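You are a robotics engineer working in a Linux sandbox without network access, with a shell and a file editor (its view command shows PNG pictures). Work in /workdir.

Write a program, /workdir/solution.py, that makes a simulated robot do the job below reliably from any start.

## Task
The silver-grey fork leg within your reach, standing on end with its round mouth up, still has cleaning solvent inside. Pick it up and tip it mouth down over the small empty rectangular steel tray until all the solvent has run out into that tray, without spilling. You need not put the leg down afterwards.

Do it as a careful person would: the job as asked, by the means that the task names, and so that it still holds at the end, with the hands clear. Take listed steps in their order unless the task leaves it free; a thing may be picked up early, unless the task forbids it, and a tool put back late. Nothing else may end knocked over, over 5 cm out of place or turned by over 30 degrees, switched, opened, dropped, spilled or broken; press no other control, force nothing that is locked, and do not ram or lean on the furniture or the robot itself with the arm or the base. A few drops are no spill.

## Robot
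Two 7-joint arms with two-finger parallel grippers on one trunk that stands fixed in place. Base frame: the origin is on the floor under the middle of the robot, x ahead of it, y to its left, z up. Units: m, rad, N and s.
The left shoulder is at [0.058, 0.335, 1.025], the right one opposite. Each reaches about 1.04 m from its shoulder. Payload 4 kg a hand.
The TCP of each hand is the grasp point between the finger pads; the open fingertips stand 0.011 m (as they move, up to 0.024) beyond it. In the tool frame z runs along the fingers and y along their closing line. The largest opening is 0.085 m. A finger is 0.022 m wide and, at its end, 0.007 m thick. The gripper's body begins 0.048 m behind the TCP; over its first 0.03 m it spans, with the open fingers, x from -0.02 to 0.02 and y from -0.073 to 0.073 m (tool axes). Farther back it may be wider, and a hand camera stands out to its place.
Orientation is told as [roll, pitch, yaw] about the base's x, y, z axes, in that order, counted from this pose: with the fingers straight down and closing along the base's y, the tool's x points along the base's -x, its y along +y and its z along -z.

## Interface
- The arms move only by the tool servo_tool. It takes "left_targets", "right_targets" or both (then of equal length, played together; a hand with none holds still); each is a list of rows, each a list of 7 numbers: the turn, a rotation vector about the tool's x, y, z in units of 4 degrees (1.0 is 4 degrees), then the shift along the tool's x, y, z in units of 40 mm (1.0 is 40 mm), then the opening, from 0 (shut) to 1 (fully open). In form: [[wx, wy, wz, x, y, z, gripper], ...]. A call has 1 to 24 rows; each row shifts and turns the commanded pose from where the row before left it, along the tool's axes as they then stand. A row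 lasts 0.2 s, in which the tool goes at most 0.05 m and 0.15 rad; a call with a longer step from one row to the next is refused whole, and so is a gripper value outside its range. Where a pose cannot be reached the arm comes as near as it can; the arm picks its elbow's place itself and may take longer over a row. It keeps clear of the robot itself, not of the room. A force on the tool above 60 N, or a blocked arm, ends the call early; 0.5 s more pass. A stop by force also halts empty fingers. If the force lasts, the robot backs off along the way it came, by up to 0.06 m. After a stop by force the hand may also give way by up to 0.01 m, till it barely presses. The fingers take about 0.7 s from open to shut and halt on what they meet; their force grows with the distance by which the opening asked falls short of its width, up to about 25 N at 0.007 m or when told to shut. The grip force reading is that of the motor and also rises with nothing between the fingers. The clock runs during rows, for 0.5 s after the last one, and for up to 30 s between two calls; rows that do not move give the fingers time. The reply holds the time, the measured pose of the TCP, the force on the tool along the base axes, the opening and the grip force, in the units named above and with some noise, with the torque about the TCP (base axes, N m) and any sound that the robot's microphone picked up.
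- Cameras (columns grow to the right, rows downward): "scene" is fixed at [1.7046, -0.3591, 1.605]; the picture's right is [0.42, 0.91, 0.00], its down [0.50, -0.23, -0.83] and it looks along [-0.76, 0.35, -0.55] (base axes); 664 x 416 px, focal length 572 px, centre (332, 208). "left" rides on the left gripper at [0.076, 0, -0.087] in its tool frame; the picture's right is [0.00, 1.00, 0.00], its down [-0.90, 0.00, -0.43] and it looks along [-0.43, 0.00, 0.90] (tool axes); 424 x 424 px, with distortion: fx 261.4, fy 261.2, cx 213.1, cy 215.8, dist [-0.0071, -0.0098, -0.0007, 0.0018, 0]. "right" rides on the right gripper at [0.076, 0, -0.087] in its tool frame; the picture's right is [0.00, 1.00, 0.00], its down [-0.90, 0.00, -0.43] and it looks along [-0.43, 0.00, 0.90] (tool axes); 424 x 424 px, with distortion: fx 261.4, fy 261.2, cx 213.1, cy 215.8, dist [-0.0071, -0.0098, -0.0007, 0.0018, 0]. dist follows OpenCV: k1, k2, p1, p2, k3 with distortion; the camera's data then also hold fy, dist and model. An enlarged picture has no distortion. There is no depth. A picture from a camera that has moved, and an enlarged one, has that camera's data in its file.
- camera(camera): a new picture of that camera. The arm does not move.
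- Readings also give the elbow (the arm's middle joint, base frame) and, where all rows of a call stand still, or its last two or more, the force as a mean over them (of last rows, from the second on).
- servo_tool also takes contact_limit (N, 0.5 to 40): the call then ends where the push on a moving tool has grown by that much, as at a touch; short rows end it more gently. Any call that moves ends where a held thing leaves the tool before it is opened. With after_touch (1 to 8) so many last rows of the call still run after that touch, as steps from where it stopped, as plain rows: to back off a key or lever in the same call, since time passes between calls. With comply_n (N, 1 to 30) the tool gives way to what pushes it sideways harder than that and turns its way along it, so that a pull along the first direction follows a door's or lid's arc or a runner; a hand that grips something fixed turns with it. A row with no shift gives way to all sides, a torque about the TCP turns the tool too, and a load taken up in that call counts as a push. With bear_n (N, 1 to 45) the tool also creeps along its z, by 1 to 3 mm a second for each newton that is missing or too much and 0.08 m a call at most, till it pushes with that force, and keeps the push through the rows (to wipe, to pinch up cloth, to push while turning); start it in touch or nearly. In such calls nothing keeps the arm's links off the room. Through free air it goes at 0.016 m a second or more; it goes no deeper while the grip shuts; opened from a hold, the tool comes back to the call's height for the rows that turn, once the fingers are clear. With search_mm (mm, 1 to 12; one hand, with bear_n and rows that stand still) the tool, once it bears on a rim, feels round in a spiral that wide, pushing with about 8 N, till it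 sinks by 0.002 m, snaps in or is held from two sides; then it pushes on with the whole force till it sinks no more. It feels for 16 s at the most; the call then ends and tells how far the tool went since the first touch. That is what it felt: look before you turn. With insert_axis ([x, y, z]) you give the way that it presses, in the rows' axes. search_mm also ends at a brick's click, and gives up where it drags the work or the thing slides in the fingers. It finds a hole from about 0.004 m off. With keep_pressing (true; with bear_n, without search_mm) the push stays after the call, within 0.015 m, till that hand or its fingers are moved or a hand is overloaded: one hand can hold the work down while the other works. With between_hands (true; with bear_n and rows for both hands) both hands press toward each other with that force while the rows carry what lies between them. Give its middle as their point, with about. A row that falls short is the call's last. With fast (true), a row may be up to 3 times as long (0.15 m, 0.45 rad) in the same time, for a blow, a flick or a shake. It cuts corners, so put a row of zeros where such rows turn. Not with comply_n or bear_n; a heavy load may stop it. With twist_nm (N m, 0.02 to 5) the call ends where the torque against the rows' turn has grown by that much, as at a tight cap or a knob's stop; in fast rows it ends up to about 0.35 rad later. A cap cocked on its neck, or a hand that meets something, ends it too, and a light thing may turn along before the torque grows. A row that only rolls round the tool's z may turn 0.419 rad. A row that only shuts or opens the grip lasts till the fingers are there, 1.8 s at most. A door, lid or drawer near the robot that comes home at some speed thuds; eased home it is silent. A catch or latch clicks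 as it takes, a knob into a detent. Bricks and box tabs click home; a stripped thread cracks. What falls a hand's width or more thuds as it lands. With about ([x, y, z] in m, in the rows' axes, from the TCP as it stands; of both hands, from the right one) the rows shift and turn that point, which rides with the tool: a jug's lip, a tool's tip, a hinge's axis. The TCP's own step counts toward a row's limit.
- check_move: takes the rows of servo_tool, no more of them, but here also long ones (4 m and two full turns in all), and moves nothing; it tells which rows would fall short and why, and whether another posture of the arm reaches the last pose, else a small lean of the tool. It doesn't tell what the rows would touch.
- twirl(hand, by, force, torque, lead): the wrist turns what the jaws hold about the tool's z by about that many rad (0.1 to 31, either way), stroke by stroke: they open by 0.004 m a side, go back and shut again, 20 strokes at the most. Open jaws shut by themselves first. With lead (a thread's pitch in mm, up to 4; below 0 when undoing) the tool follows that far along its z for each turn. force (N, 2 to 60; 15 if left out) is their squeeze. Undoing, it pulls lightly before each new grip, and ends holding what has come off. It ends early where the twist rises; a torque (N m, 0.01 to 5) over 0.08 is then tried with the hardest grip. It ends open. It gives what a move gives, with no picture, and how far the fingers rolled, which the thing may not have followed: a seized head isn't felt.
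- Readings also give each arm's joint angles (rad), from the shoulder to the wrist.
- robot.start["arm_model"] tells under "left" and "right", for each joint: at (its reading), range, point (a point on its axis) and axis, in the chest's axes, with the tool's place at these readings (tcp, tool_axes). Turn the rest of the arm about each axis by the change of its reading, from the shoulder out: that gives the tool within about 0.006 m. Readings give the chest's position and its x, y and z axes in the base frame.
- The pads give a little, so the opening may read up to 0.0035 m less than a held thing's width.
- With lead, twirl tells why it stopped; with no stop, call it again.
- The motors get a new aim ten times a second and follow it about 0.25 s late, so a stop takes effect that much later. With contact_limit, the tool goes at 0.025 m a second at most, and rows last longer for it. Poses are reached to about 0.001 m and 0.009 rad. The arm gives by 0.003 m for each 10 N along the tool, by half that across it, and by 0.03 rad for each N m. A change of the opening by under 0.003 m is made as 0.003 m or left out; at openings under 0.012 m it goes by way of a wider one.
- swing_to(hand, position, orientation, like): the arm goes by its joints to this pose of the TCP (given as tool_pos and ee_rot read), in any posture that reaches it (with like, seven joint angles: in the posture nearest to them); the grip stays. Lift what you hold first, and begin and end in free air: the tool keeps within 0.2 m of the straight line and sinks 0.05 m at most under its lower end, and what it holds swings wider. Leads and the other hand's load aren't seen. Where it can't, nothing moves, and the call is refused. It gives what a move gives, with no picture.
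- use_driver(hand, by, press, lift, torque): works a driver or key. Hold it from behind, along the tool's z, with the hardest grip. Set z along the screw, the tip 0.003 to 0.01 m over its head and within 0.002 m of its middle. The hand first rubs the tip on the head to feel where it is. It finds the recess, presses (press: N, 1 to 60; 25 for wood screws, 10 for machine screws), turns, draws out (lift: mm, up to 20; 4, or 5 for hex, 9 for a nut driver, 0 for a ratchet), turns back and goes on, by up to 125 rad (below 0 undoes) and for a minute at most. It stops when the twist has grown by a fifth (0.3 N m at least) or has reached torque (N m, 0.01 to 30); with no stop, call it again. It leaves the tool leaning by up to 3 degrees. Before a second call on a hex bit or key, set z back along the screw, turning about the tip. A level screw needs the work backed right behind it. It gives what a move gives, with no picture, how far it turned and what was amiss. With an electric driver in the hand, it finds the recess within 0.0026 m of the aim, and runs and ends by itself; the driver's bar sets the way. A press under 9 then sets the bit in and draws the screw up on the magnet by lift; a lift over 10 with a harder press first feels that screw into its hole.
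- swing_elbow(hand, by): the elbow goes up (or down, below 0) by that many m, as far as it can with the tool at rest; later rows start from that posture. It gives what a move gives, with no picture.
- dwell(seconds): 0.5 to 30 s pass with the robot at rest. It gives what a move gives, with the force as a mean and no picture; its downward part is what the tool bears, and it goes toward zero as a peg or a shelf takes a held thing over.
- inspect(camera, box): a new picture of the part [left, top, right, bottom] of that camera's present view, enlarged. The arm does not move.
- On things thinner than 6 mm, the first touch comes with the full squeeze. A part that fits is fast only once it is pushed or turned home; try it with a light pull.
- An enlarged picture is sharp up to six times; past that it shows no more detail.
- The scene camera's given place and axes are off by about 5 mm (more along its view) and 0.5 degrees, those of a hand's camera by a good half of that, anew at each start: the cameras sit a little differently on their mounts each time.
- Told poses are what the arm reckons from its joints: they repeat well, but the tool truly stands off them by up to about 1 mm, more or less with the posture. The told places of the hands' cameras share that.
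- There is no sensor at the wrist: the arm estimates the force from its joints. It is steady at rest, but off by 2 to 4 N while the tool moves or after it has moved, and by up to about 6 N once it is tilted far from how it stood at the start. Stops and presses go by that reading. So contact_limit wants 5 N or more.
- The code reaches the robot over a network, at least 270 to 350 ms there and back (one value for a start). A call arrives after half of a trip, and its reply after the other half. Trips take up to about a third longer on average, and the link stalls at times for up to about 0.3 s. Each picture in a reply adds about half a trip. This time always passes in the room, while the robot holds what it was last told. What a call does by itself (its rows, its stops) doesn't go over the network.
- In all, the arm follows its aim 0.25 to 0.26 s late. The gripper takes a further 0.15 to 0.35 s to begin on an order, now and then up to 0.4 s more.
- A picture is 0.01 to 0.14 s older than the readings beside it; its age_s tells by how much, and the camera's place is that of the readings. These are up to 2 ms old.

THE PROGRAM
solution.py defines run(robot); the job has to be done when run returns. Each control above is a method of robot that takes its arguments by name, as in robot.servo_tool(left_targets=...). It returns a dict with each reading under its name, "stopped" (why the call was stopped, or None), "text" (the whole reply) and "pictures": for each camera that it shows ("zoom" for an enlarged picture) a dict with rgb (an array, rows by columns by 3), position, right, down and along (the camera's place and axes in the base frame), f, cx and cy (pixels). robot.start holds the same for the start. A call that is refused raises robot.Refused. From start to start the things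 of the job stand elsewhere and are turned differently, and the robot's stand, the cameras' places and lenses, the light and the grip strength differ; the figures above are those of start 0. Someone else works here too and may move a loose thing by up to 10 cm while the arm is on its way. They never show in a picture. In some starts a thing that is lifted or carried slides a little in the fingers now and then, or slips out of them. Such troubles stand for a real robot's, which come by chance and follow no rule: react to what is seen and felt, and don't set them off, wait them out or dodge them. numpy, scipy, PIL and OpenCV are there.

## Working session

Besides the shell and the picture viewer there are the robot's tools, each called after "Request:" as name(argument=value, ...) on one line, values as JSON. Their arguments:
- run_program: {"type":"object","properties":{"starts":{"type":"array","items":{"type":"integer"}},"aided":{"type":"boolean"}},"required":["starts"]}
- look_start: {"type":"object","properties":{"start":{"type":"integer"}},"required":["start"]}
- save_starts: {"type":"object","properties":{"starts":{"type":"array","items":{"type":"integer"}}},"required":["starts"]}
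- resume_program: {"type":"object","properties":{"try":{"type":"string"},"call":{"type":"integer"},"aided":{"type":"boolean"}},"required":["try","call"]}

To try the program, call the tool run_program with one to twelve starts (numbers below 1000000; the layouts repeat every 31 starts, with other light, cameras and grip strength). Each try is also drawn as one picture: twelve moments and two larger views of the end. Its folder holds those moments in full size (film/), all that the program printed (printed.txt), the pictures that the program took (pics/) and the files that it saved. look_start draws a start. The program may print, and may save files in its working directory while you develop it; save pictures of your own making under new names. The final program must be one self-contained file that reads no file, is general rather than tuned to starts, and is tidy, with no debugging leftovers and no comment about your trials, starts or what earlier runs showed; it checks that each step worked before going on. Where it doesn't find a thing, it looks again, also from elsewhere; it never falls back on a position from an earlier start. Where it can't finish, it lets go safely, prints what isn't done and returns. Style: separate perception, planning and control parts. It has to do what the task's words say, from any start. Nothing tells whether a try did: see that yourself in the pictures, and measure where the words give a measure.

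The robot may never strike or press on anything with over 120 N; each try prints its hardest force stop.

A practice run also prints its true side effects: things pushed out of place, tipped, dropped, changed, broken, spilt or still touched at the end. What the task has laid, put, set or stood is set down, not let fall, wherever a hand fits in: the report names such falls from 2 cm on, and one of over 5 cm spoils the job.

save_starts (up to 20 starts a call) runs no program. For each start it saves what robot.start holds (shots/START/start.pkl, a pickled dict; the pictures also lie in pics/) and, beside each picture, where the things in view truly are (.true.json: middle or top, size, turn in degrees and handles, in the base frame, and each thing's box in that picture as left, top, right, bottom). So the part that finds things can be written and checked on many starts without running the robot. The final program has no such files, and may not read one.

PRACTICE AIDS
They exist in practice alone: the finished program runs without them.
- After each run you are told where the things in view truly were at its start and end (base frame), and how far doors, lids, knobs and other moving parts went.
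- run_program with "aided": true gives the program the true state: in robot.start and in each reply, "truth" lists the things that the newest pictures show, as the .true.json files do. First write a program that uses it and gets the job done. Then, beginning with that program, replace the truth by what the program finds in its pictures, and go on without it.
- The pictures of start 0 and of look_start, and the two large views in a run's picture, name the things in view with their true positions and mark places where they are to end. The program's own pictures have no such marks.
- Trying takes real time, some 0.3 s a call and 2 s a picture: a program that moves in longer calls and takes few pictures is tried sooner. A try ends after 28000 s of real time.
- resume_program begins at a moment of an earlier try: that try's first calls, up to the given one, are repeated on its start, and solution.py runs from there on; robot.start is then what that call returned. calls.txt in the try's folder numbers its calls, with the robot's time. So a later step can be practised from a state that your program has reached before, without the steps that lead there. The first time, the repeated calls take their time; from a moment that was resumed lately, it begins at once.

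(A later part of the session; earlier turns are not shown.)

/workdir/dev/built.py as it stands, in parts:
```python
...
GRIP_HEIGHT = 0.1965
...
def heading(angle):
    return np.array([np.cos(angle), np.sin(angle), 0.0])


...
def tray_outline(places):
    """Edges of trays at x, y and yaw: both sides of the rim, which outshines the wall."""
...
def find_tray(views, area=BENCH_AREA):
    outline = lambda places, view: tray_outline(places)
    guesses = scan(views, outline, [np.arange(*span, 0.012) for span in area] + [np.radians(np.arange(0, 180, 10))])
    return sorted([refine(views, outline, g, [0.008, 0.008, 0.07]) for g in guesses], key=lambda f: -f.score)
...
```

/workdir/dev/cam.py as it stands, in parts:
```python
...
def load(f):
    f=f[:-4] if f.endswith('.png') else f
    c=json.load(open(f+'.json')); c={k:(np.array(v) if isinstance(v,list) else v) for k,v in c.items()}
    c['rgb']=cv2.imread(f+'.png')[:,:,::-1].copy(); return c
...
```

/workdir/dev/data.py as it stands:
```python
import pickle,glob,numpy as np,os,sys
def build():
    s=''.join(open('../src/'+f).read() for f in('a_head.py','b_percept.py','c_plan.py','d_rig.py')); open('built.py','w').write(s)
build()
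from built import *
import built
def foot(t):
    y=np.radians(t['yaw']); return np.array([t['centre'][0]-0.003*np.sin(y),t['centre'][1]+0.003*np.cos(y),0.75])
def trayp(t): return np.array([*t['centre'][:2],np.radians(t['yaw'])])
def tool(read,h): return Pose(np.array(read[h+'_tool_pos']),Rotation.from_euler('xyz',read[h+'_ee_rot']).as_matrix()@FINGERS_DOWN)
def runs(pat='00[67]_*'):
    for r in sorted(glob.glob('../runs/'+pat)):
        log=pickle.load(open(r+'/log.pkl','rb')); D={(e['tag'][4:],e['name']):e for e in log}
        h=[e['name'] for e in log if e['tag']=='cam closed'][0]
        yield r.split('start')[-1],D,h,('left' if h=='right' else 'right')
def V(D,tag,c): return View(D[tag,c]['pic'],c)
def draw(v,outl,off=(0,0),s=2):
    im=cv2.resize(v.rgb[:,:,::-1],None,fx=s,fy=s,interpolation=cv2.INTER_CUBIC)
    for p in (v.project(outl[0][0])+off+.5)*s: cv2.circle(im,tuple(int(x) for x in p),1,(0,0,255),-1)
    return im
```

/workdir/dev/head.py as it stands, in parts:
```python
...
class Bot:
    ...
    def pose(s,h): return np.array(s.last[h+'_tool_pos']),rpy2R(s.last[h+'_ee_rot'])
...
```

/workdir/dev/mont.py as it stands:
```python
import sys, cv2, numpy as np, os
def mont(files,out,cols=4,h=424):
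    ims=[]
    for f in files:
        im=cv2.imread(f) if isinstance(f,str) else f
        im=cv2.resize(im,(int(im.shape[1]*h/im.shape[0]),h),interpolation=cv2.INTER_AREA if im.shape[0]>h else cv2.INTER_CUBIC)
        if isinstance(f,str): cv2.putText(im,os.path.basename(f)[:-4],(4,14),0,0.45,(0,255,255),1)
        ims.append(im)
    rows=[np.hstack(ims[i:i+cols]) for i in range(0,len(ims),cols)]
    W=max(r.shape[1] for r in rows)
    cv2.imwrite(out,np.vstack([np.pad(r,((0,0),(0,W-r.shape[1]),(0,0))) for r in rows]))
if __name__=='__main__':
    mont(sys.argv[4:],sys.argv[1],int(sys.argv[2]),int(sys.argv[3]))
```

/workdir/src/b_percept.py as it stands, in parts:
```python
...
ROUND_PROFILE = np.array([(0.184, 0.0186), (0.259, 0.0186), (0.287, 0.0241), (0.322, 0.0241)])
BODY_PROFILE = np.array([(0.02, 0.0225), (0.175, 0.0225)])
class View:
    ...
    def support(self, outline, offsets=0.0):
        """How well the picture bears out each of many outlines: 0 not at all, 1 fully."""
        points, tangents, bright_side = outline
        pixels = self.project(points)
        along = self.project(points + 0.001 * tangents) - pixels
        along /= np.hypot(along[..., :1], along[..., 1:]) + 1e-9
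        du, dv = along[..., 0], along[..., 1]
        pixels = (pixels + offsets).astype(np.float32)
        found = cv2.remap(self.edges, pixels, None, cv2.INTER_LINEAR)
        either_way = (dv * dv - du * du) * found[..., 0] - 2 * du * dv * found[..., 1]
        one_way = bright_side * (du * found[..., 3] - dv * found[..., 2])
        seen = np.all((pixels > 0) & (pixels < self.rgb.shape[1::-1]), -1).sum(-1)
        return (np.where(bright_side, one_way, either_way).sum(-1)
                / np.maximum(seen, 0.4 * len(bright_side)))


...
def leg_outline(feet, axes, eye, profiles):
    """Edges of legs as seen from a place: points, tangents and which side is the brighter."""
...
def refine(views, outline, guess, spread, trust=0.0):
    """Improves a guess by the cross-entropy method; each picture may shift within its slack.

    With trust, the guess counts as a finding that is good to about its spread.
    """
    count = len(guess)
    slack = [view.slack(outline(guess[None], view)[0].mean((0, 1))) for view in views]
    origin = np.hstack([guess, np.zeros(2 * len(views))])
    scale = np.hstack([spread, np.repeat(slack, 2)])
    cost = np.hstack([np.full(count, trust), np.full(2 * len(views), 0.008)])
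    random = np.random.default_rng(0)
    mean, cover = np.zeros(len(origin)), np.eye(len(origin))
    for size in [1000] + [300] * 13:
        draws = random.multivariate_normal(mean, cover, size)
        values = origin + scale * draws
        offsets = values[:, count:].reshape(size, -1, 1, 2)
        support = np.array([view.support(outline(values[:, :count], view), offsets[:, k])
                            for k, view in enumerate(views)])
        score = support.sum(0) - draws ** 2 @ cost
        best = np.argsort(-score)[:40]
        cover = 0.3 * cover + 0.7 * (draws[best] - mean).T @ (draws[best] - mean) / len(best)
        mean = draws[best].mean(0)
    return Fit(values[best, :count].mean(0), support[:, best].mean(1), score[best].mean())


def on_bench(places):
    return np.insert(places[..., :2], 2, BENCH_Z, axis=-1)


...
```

```bash
cd /workdir; cat >> src/b_percept.py <<'EOF'


def held_leg(tool, seats):
    """Feet and axes of legs that have slid down, lie deeper and have pivoted in the fingers."""
    slide, depth, pivot = np.atleast_2d(seats).T[..., None]
    x, _, z = tool.axes.T
    axes = np.cos(pivot) * x + np.sin(pivot) * z
    return tool.pos + depth * z - (GRIP_HEIGHT + slide) * axes, axes


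def find_seat(views, hand, tool, seat):
    def outline(seats, view):
        return leg_outline(*held_leg(tool, seats), view.pose.pos,
                           [ROUND_PROFILE] if view.camera == hand else [ROUND_PROFILE, BODY_PROFILE])
    return refine(views, outline, seat, [0.008, 0.004, 0.15], 0.004)
EOF
cd dev; cat > t4.py <<'EOF'
from data import *
from mont import mont
np.set_printoptions(precision=2,suppress=True,linewidth=200)
mode=sys.argv[1]; ims=[]
for n,D,h,o in runs():
    s='%2s'%n; seat=np.zeros(3)
    for tag in('closed','carried','tilt45','tilt70','tilt96','tilt155'):
        e=D[tag,h]; T=tool(e['read'],h); t=e['truth']['fork leg']; c=T.axes.T@(np.array(t['centre'])-T.pos)
        if tag=='closed': c0=c
        vs=[V(D,tag,h)]+([V(D,tag,o),V(D,tag,'scene')] if mode=='all' and tag!='closed' else [])
        F=find_seat(vs,h,T,seat); seat=F.values
        s+=' |%3.0f%3.0f%4.0f (%3.0f%3.0f%s) %s'%(seat[0]*1e3,seat[1]*1e3,np.degrees(seat[2]),(c0[0]-c[0])*1e3,(c[2]-c0[2])*1e3,' t%2d'%t['tilt'] if tag=='carried' else '',' '.join('%2.0f'%(x*100) for x in F.support))
        if n in sys.argv[2:]: ims.append(draw(vs[0],leg_outline(*held_leg(T,seat),vs[0].pose.pos,[ROUND_PROFILE]),s=1))
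    print(s,flush=True)
if ims: mont(ims,'../pics/m1.png',6,320)
EOF
python t4.py own 10 11 19 35 16; python t4.py all
```

```text
10 |  3  1   1 (  0  0) 77 |  8 -4  -4 ( 11 -4 t 2) 62 |  9 -5  -4 ( 13 -4) 62 |  9 -5  -3 ( 12 -4) 69 | 15  3  -2 ( 13 -3) 73 | 12  0  -2 ( 12 -4) 57
11 | -5  2   3 (  0  0) 46 | -9 -5   4 ( -0 -0 t 0) 42 | -5  1   7 ( -1  0) 55 | -3  1   5 (  0  0) 61 | -3  6  -1 ( -1  4) 52 | -7 11  -5 ( -2  2) 53
12 | -8 -3  -3 (  0  0) 54 | -9 -4  -3 ( -0  0 t 1) 64 |-11 -4  -4 ( -1  1) 64 | -9 -1  -4 ( -0  1) 77 |-11  3  -4 (  0  1) 78 |-16 -1  -7 ( -0  1) 68
 2 | -6  1  -0 (  0  0) 63 | -3  4  -3 (  5 -0 t 0) 62 | -2  2   0 (  5  0) 66 |  1  9   2 (  5 -1) 63 | -1 13  -0 (  5 -1) 68 | -3 23  -4 (  5 -0) 59
 3 | -7  4  -5 (  0  0) 58 | -7  4  -5 (  7  0 t 0) 44 |  5 12   2 (  6  1) 63 |  1 16  -1 (  7  1) 70 | -0 17  -4 (  6  0) 63 |  1 11   1 (  6  0) 46
 9 |  3 -2  -5 (  0  0) 57 | 12 -5   0 ( 12  1 t 0) 57 | 10 -4   1 ( 12  3) 67 |  9 -1  -1 ( 13  1) 72 |  9  4   1 ( 12  1) 78 | -3 -3  -2 (  9  1) 66
13 |-12 -2  -1 (  0  0) 56 |-14 -3  -4 ( -0 -1 t 0) 59 |-10 -4  -3 (  1 -1) 63 | -5 -4  14 (  2 -4) 54 |-14  2  11 (  0 -4) 61 |-15 -3   1 ( -0 -3) 71
14 | -7  2  -1 (  0  0) 64 |  2  0  -1 ( 12 -2 t 5) 58 |  1 -2  -2 ( 12 -2) 69 |  0 -1  -2 ( 12 -1) 73 | -2 -0  -4 ( 13 -2) 69 | -3 -1  -2 ( 13 -1) 59
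15 |  2  8  -1 (  0  0) 56 |  1  8   1 (  0  0 t 0) 60 |  2  7   2 ( -1  1) 63 |  2 14   1 (  1  1) 70 |  2 22   0 (  1  1) 72 |  2 16   1 ( -0  0) 62
16 | -6  3  -1 (  0  0) 64 | -4  3  -1 (  0 -0 t 0) 66 | -6  7  -2 (  1 -0) 70 | -6 13  -2 (  1 -0) 76 | -6 16  -3 (  1  0) 85 | -4 22  -5 (  1  1) 61
17 | -7  2  -1 (  0  0) 77 | -9  4  -3 (  0 -0 t 0) 53 | -9  4  -3 (  0 -0) 67 |-13 10  -3 (  1 -1) 65 |-16 15  -6 (  4 -2) 74 |-18 17 -14 ( -1 -3) 63
18 |-10 -0  -0 (  0  0) 58 | -9 -1  -0 (  0 -0 t 0) 51 |-12 -1   1 ( -0 -1) 47 |-15  5  -1 ( -0 -1) 52 |-19 10  -1 (  0 -1) 68 |-14  3  -5 ( -1 -1) 71
19 | -9 -1  -3 (  0  0) 66 | -3 -3  -1 (  0  0 t 0) 77 | -6 -0  -0 (  0  0) 69 | -9  5  -2 (  1  1) 68 |-10  5 -10 ( -1  4) 78 |-17  1 -11 ( -1  4) 68
31 | -8  1  -3 (  0  0) 54 | -8  1  -4 (  1 -0 t 0) 61 |-11  2  -1 (  2 -2) 65 | -5  4   5 (  2 -3) 61 |  0  9   5 (  4 -3) 66 | -6 -0   0 (  3 -3) 61
32 |  1  9  -0 (  0  0) 58 |  1  9   2 ( -1  1 t 0) 62 |  4  9   2 (  1 -0) 70 | -2 17   2 (  0  0) 61 | -4 22  -0 (  2  0) 70 | -5 10   3 ( -0  1) 69
35 |  5  3   4 (  0  0) 54 |  9  5   2 (  7  0 t 0) 53 | -1 13  10 ( 11 -2) 44 |-25 12   6 ( 10 -3) 53 |-36 15  18 ( 11 -3) 55 |-23 24  -9 ( 10 -3) 44
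36 | -8  3  -2 (  0  0) 48 | -3  5  -5 (  7 -1 t 0) 54 | -6  4  -6 (  7 -1) 53 | -4  3  -4 (  7 -0) 66 |  0  2  11 (  7 -1) 59 | -3  1  -3 (  8 -1) 70
37 |  4 -0   0 (  0  0) 46 | -6 -3  -0 ( -0 -1 t 0) 56 | -6 -2  -2 ( -1 -0) 60 | -5  1   4 ( -0 -1) 54 | -2  7   5 ( -0  0) 53 | -7 -1   2 (  0 -0) 54
10 |  3  1   1 (  0  0) 77 | 13 -4  -1 ( 11 -4 t 2) 59 35 45 | 13 -4  -1 ( 13 -4) 63 37 41 | 16 -3  -1 ( 12 -4) 68 29 57 | 14  4  -3 ( 13 -3) 75 46 46 | 11 -1  -2 ( 12 -4) 55 41 43
11 | -5  2   3 (  0  0) 46 | -9  3   0 ( -0 -0 t 0) 29 53 59 | -7  8   0 ( -1  0) 55 40 48 | -3 11   1 (  0  0) 63 40 49 | -8  8  -5 ( -1  4) 52 54 38 | -7 10  -5 ( -2  2) 51 38 32
12 | -8 -3  -3 (  0  0) 54 | -3 -5  -0 ( -0  0 t 1) 59 43 56 | -7 -5  -2 ( -1  1) 57 27 50 | -7 -2  -3 ( -0  1) 77 32 66 | -7  0  -3 (  0  1) 77 54 51 | -5 -3  -3 ( -0  1) 63 35 35
 2 | -6  1  -0 (  0  0) 63 |  5  4   0 (  5 -0 t 0) 58 43 57 | -2  3  -0 (  5  0) 65 30 56 |  1  7   3 (  5 -1) 61 34 48 |  2  2  -0 (  5 -1) 50 45 59 | -2  1  -0 (  5 -0) 66 42 39
 3 | -7  4  -5 (  0  0) 58 | -4  1  -1 (  7  0 t 0) 39 41 49 |  2  7   0 (  6  1) 49 46 36 |  9 13   0 (  7  1) 71 36 43 |  6 11   0 (  6  0) 62 52 44 |  4  9   2 (  6  0) 43 27 17
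 9 |  3 -2  -5 (  0  0) 57 |  9  2  -0 ( 12  1 t 0) 44 44 41 |  9 -3   1 ( 12  3) 65 28 41 |  8 -0  -0 ( 13  1) 71 25 54 | 11  5  -0 ( 12  1) 76 47 49 | 13 -0   0 (  9  1) 54 45 42
13 |-12 -2  -1 (  0  0) 56 | -0 -4   1 ( -0 -1 t 0) 41 42 60 | -3 -7   3 (  1 -1) 50 31 48 | -5 -5   5 (  2 -4) 55 37 55 | -4 -6   5 (  0 -4) 63 41 50 | -9 -6   4 ( -0 -3) 66 41 39
14 | -7  2  -1 (  0  0) 64 | 11 -1   4 ( 12 -2 t 5) 54 55 52 |  9  5   5 ( 12 -2) 55 42 35 | 11 11   6 ( 12 -1) 59 46 40 |  6  8   5 ( 13 -2) 59 57 41 |  5 -1   4 ( 13 -1) 49 49 37
15 |  2  8  -1 (  0  0) 56 |  0  9   1 (  0  0 t 0) 59 42 48 | -4  8   0 ( -1  1) 56 30 40 | -3  8  -1 (  1  1) 60 22 53 | -1  8  -1 (  1  1) 65 49 54 | -0  8  -1 ( -0  0) 67 39 48
16 | -6  3  -1 (  0  0) 64 | -1  2  -0 (  0 -0 t 0) 63 30 53 | -6  7  -2 (  1 -0) 68 24 48 | -5  3  -1 (  1 -0) 64 46 60 | -4  2  -1 (  1  0) 74 56 44 | -5  2  -1 (  1  1) 73 47 40
17 | -7  2  -1 (  0  0) 77 |  2  1   0 (  0 -0 t 0) 45 47 54 | -4  2  -0 (  0 -0) 65 27 56 | -7  8  -1 (  1 -1) 64 34 55 | -9  4  -1 (  4 -2) 64 47 56 |-19  1  -1 ( -1 -3) 58 41 43
18 |-10 -0  -0 (  0  0) 58 | -3 -1   1 (  0 -0 t 0) 39 46 59 | -7  1   1 ( -0 -1) 42 18 48 | -8  4   0 ( -0 -1) 46 37 58 |-10  8   0 (  0 -1) 59 42 53 | -8 -0  -1 ( -1 -1) 66 39 38
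19 | -9 -1  -3 (  0  0) 66 | -2 -3   0 (  0  0 t 0) 69 48 37 | -5  0  -1 (  0  0) 68 29 33 | -4  2  -1 (  1  1) 60 49 52 | -5  3  -7 ( -1  4) 74 54 49 | -9 -4  -7 ( -1  4) 63 34 30
31 | -8  1  -3 (  0  0) 54 | -1  0   1 (  1 -0 t 0) 42 44 50 | -4 -1   3 (  2 -2) 53 46 46 | -2  3   5 (  2 -3) 62 33 51 |  0  9   3 (  4 -3) 63 41 45 |  1  4   4 (  3 -3) 55 39 27
32 |  1  9  -0 (  0  0) 58 | -1  8  -0 ( -1  1 t 0) 53 53 55 | -1  8   0 (  1 -0) 65 21 56 | -2  7   0 (  0  0) 52 40 50 | -3  7  -0 (  2  0) 52 54 46 | -2  8   1 ( -0  1) 62 42 35
35 |  5  3   4 (  0  0) 54 |  8  9   0 (  7  0 t 0) 43 46 39 | 11  8   2 ( 11 -2) 45 42 53 | 10  6   3 ( 10 -3) 65 40 44 |  8  7   3 ( 11 -3) 64 53 42 | 10  8   3 ( 10 -3) 56 27 37
36 | -8  3  -2 (  0  0) 48 |  0  1   0 (  7 -1 t 0) 50 34 48 |  7  4  -0 (  7 -1) 44 37 46 |  3  9  -0 (  7 -0) 54 21 45 | -7  9  -0 (  7 -1) 51 49 49 | -4  0   0 (  8 -1) 62 40 30
37 |  4 -0   0 (  0  0) 46 | -8 -2  -0 ( -0 -1 t 0) 53 58 47 | -4 10  -2 ( -1 -0) 56 50 35 | -4 12  -1 ( -0 -1) 63 38 39 | -3 13  -2 ( -0  0) 56 50 39 |-11  2  -1 (  0 -0) 48 40 32
```

View /workdir/pics/m1.png

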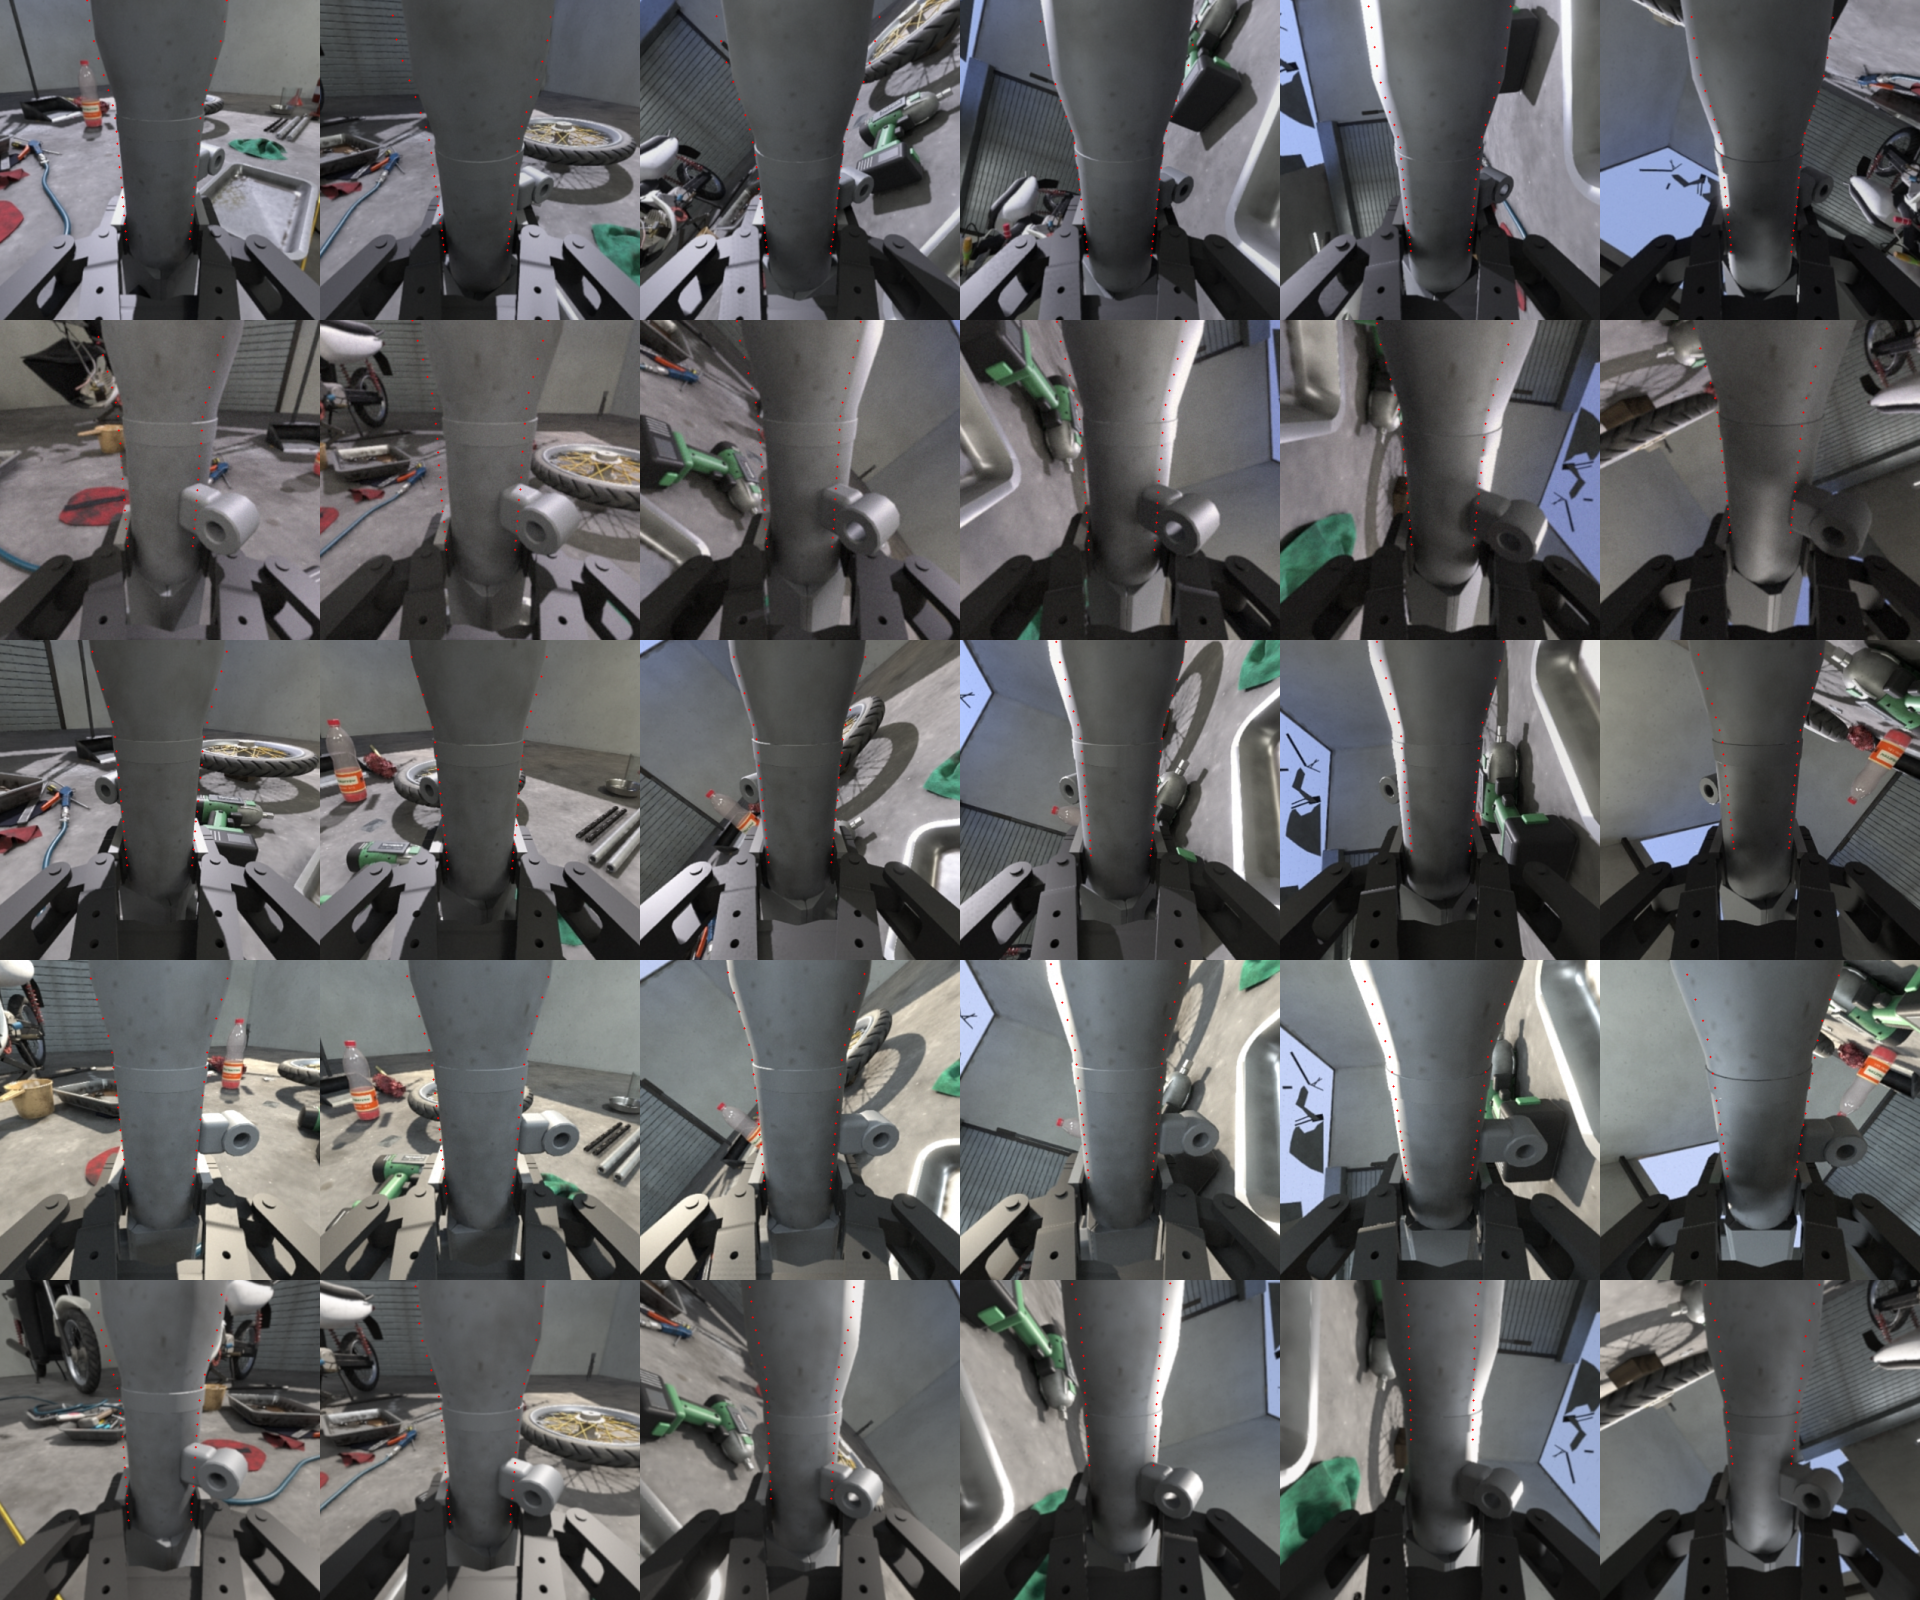

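```bash
cd /workdir/dev; python - <<'EOF'
import json,glob,collections,numpy as np
A=collections.defaultdict(list)
for f in glob.glob('../shots/*/pics/*scene.true.json'):
    d=json.load(open(f)); d=d if isinstance(d,list) else d.get('things',d)
    for t in d:
        if 'centre' in t: A[t['name']].append(t['centre']+t.get('size',[0,0,0]))
for k,v in A.items(): print(k,len(v),np.min(v,0)[:3],np.max(v,0)[:3],v[0][3:])
EOF
cat > t5.py <<'EOF'
from data import *
np.set_printoptions(precision=2,suppress=True,linewidth=200)
outline = lambda places, view: tray_outline(places)
for n,D,h,o in runs():
    s='%2s%s'%(n,h[0]); tr=trayp(D['survey','scene']['truth']['small steel tray'])
    for tag in('lifted','carried','tilt45','tilt70','tilt96','tilt155'):
        vs=[V(D,tag,o),V(D,tag,'scene')]
        F=refine(vs,outline,tr+[.004,-.004,.02],[.008,.008,.07]); e=(F.values-tr)*1000
        s+=' |%3.0f%3.0f %s'%(e[0],e[1],' '.join('%2.0f'%(x*100) for x in F.support))
    vs=[V(D,'survey',c) for c in('left','right','scene')]
    G=find_tray(vs,[(0.6,1.4),(0.35,1.2)])
    print(s,'|| other',G[0].values,G[0].support,flush=True)
EOF
python t5.py
```

```text
fork leg 20 [0.669 0.051 0.912] [0.968 0.408 0.912] [0.049, 0.088, 0.324]
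small steel tray 20 [ 0.743 -0.238  0.766] [ 0.842 -0.031  0.766] [0.205, 0.281, 0.033]
10l |  4 -8 66 71 |  3 -9 55 66 |  3 -7 67 68 |  4 -7 61 65 |  4 -5 56 68 |  4 -7 59 67 || other [1.06 0.76 2.16] [0.19 0.36 0.38]
11r |  3 -2 51 71 |  3 -3 60 63 |  3 -4 63 57 |  4  1 64 53 |  4  0 68 59 |  3 -3 62 62 || other [1.07 0.75 2.09] [0.26 0.4  0.39]
12l | -3-10 78 73 | -3-10 70 62 | -2-10 77 75 | -1 -9 73 73 | -2 -9 66 70 | -3-10 64 69 || other [1.03 0.74 0.61] [0.51 0.23 0.33]
 2l | -4  6 72 67 | -3  3 71 63 | -3  4 72 66 | -4  5 61 66 | -4  2 63 67 | -3  2 66 66 || other [1.11 0.73 2.16] [0.29 0.36 0.41]
 3r | -1  2 45 76 | -1 -1 54 59 | -0  1 57 66 | -0  3 50 44 |  1  2 61 58 | -0  1 57 58 || other [0.95 0.75 0.67] [0.35 0.27 0.37]
 9l | -0  3 71 84 |  0  2 62 63 |  0  3 70 79 |  1  3 66 69 |  1  4 59 69 | -0  4 64 64 || other [0.99 1.13 3.02] [0.   0.35 0.45]
13l | -3 -5 66 68 | -4 -5 54 59 | -3 -4 65 75 | -4 -5 63 67 | -4 -4 59 68 |  2 -6 58 71 || other [1.05 0.77 2.09] [0.17 0.38 0.41]
14r |  1 -2 33 78 |  2 -5 56 75 | -4  6 57 54 | -3  2 67 64 | -5 11 70 58 |  2 -1 60 65 || other [1.07 0.74 2.27] [0.32 0.36 0.31]
15l |  2  2 71 89 |  3  3 65 75 |  3  2 69 88 |  2  0 59 76 |  3  2 56 71 |  4  3 62 79 || other [1.01 0.73 0.8 ] [0.3  0.33 0.36]
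16l | -2  1 78 71 | -2 -1 63 65 | -2  0 77 71 | -1 -2 67 71 | -1 -2 63 69 | -2 -0 71 67 || other [0.99 0.72 2.1 ] [0.24 0.41 0.38]
17l |  1-10 65 59 |  1 -9 56 59 |  1 -8 66 61 |  3-11 62 63 |  0 -6 64 64 |  6-11 61 71 || other [0.95 0.77 0.71] [0.28 0.35 0.34]
18l |  5 -2 77 75 |  5 -3 63 72 |  5 -1 77 73 |  5 -1 71 66 |  6  0 64 60 |  6 -0 64 69 || other [1.01 0.75 2.21] [0.18 0.23 0.71]
19l | -3 -4 81 82 | -3 -6 69 71 | -3 -4 80 81 | -4 -6 72 76 | -4 -4 68 78 | -3 -5 73 74 || other [0.94 0.67 0.75] [0.3  0.31 0.31]
31l |  8 -6 68 70 |  8 -7 60 64 |  8 -7 68 78 |  9 -8 60 67 |  9 -5 59 72 |  8 -7 65 76 || other [1.1  0.73 2.2 ] [0.27 0.37 0.37]
32l | -5  3 80 67 | -5  2 64 62 | -4  2 80 66 | -4  1 73 62 | -4 -2 70 61 | -4 -2 71 62 || other [1.04 0.73 2.16] [0.54 0.18 0.46]
35r | 15 -0 29 85 | 14 -0 50 80 | 13 -0 55 72 | 13 -0 53 66 | 13  1 64 68 | 13 -1 58 81 || other [1.08 0.8  2.22] [0.23 0.27 0.61]
36l |  1 -7 63 76 |  0 -7 57 71 |  1 -6 64 77 | -0 -6 61 73 | -0 -5 62 71 |  1 -5 61 75 || other [1.05 0.75 2.15] [0.16 0.31 0.32]
37r |  4 -2 44 75 |  5 -6 55 66 |  4 -6 63 54 |  4 -6 57 53 |  5 -5 65 61 |  3 -3 59 62 || other [1.01 0.73 0.77] [0.34 0.32 0.38]
```

```bash
cd /workdir; python - <<'EOF'
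s=open('src/b_percept.py').read()
s=s.replace("0.4 * len(bright_side)","0.6 * len(bright_side)").replace("np.zeros(len(origin)), np.eye(len(origin))","np.zeros(len(origin)), 2 * np.eye(len(origin))")
open('src/b_percept.py','w').write(s)
EOF
cd dev; cat > t6.py <<'EOF'
from data import *
np.set_printoptions(precision=2,suppress=True,linewidth=200)
R={}; rng=np.random.default_rng(1)
for n,D,h,o in runs():
    T=D['survey','scene']['truth']; f=foot(T['fork leg']); A=tool(D['pre0',h]['read'],h).axes
    far=[V(D,'pre0.15',o),V(D,'pre0.15','scene')]
    for tag in('hover','pre0.15','pre0.07','pre0'):
        vs=[V(D,tag,h)]+far
        for k in range(6):
            d=rng.normal(0,.004,2) if k<2 else heading(rng.uniform(0,7))[:2]*rng.uniform(0.02,0.07)
            F=refine(vs,standing_leg,f[:2]+d,[.005,.005],0.002)
            R.setdefault((tag,k<2),[]).append([np.linalg.norm(d)*1e3,np.linalg.norm(F.values-f[:2]-d)*1e3,*((on_bench(F.values)-f)@A*1e3)[1:],*F.support,F.support.mean()])
for (tag,true),v in R.items():
    v=np.array(v)
    if true: print(tag,'true: shift max %.1f'%v[:,1].max(),'err mean',v[:,2:4].mean(0),'sd',v[:,2:4].std(0),'support min',v[:,4:].min(0))
    else:
        m=v[v[:,1]<14]; print(tag,'moved, kept',len(m),'of',len(v)); print(m[np.argsort(-m[:,-1])[:5]])
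EOF
python t6.py
```

```text
hover true: shift max 13.5 err mean [0.73 1.94] sd [3.07 3.1 ] support min [0.48 0.26 0.25 0.45]
hover moved, kept 21 of 72
[[ 60.12  12.24 -42.04  25.84   0.12   0.22   0.64   0.33]
 [ 52.53  13.53  35.38 -18.15   0.17   0.21   0.55   0.31]
 [ 41.17  10.75  -6.19 -30.35   0.33   0.18   0.4    0.3 ]
 [ 41.56   9.03  44.66  23.42   0.05   0.21   0.56   0.28]
 [ 61.52   1.34  46.37  38.81   0.22   0.11   0.48   0.27]]
pre0.15 true: shift max 14.7 err mean [ 0.66 -0.48] sd [2.57 5.45] support min [0.39 0.26 0.25 0.42]
pre0.15 moved, kept 23 of 72
[[ 32.56   9.05  21.45 -11.01   0.18   0.62   0.6    0.47]
 [ 53.77   9.96   3.81  45.63   0.3    0.29   0.57   0.39]
 [ 33.12   6.66 -24.79 -14.86   0.19   0.56   0.41   0.39]
 [ 22.79  12.12   0.4   11.79   0.35   0.2    0.56   0.37]
 [ 45.1   13.71   5.66  41.33   0.27   0.21   0.6    0.36]]
pre0.07 true: shift max 16.6 err mean [0.71 1.23] sd [2.75 4.15] support min [0.46 0.26 0.25 0.45]
pre0.07 moved, kept 26 of 72
[[ 22.47  13.44  -0.74  10.2    0.67   0.49   0.62   0.59]
 [ 26.71  10.92 -10.68  11.75   0.37   0.59   0.62   0.53]
 [ 30.5    3.87 -26.08   6.34   0.3    0.5    0.64   0.48]
 [ 36.01  13.43   5.05  38.27   0.49   0.28   0.58   0.45]
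 [ 39.34   9.43  -6.95  30.7    0.49   0.28   0.55   0.44]]
pre0 true: shift max 15.7 err mean [0.47 1.58] sd [2.5  4.38] support min [0.33 0.25 0.25 0.4 ]
pre0 moved, kept 22 of 72
[[ 41.06   3.75 -36.78   6.37   0.22   0.3    0.62   0.38]
 [ 33.11  13.27 -21.89   5.93   0.03   0.41   0.69   0.38]
 [ 33.36   9.31  -3.53  24.16   0.37   0.21   0.52   0.37]
 [ 40.05  12.92  26.59   5.41   0.12   0.4    0.56   0.36]
 [ 41.21   6.47 -35.26 -10.75   0.27   0.34   0.41   0.34]]
```

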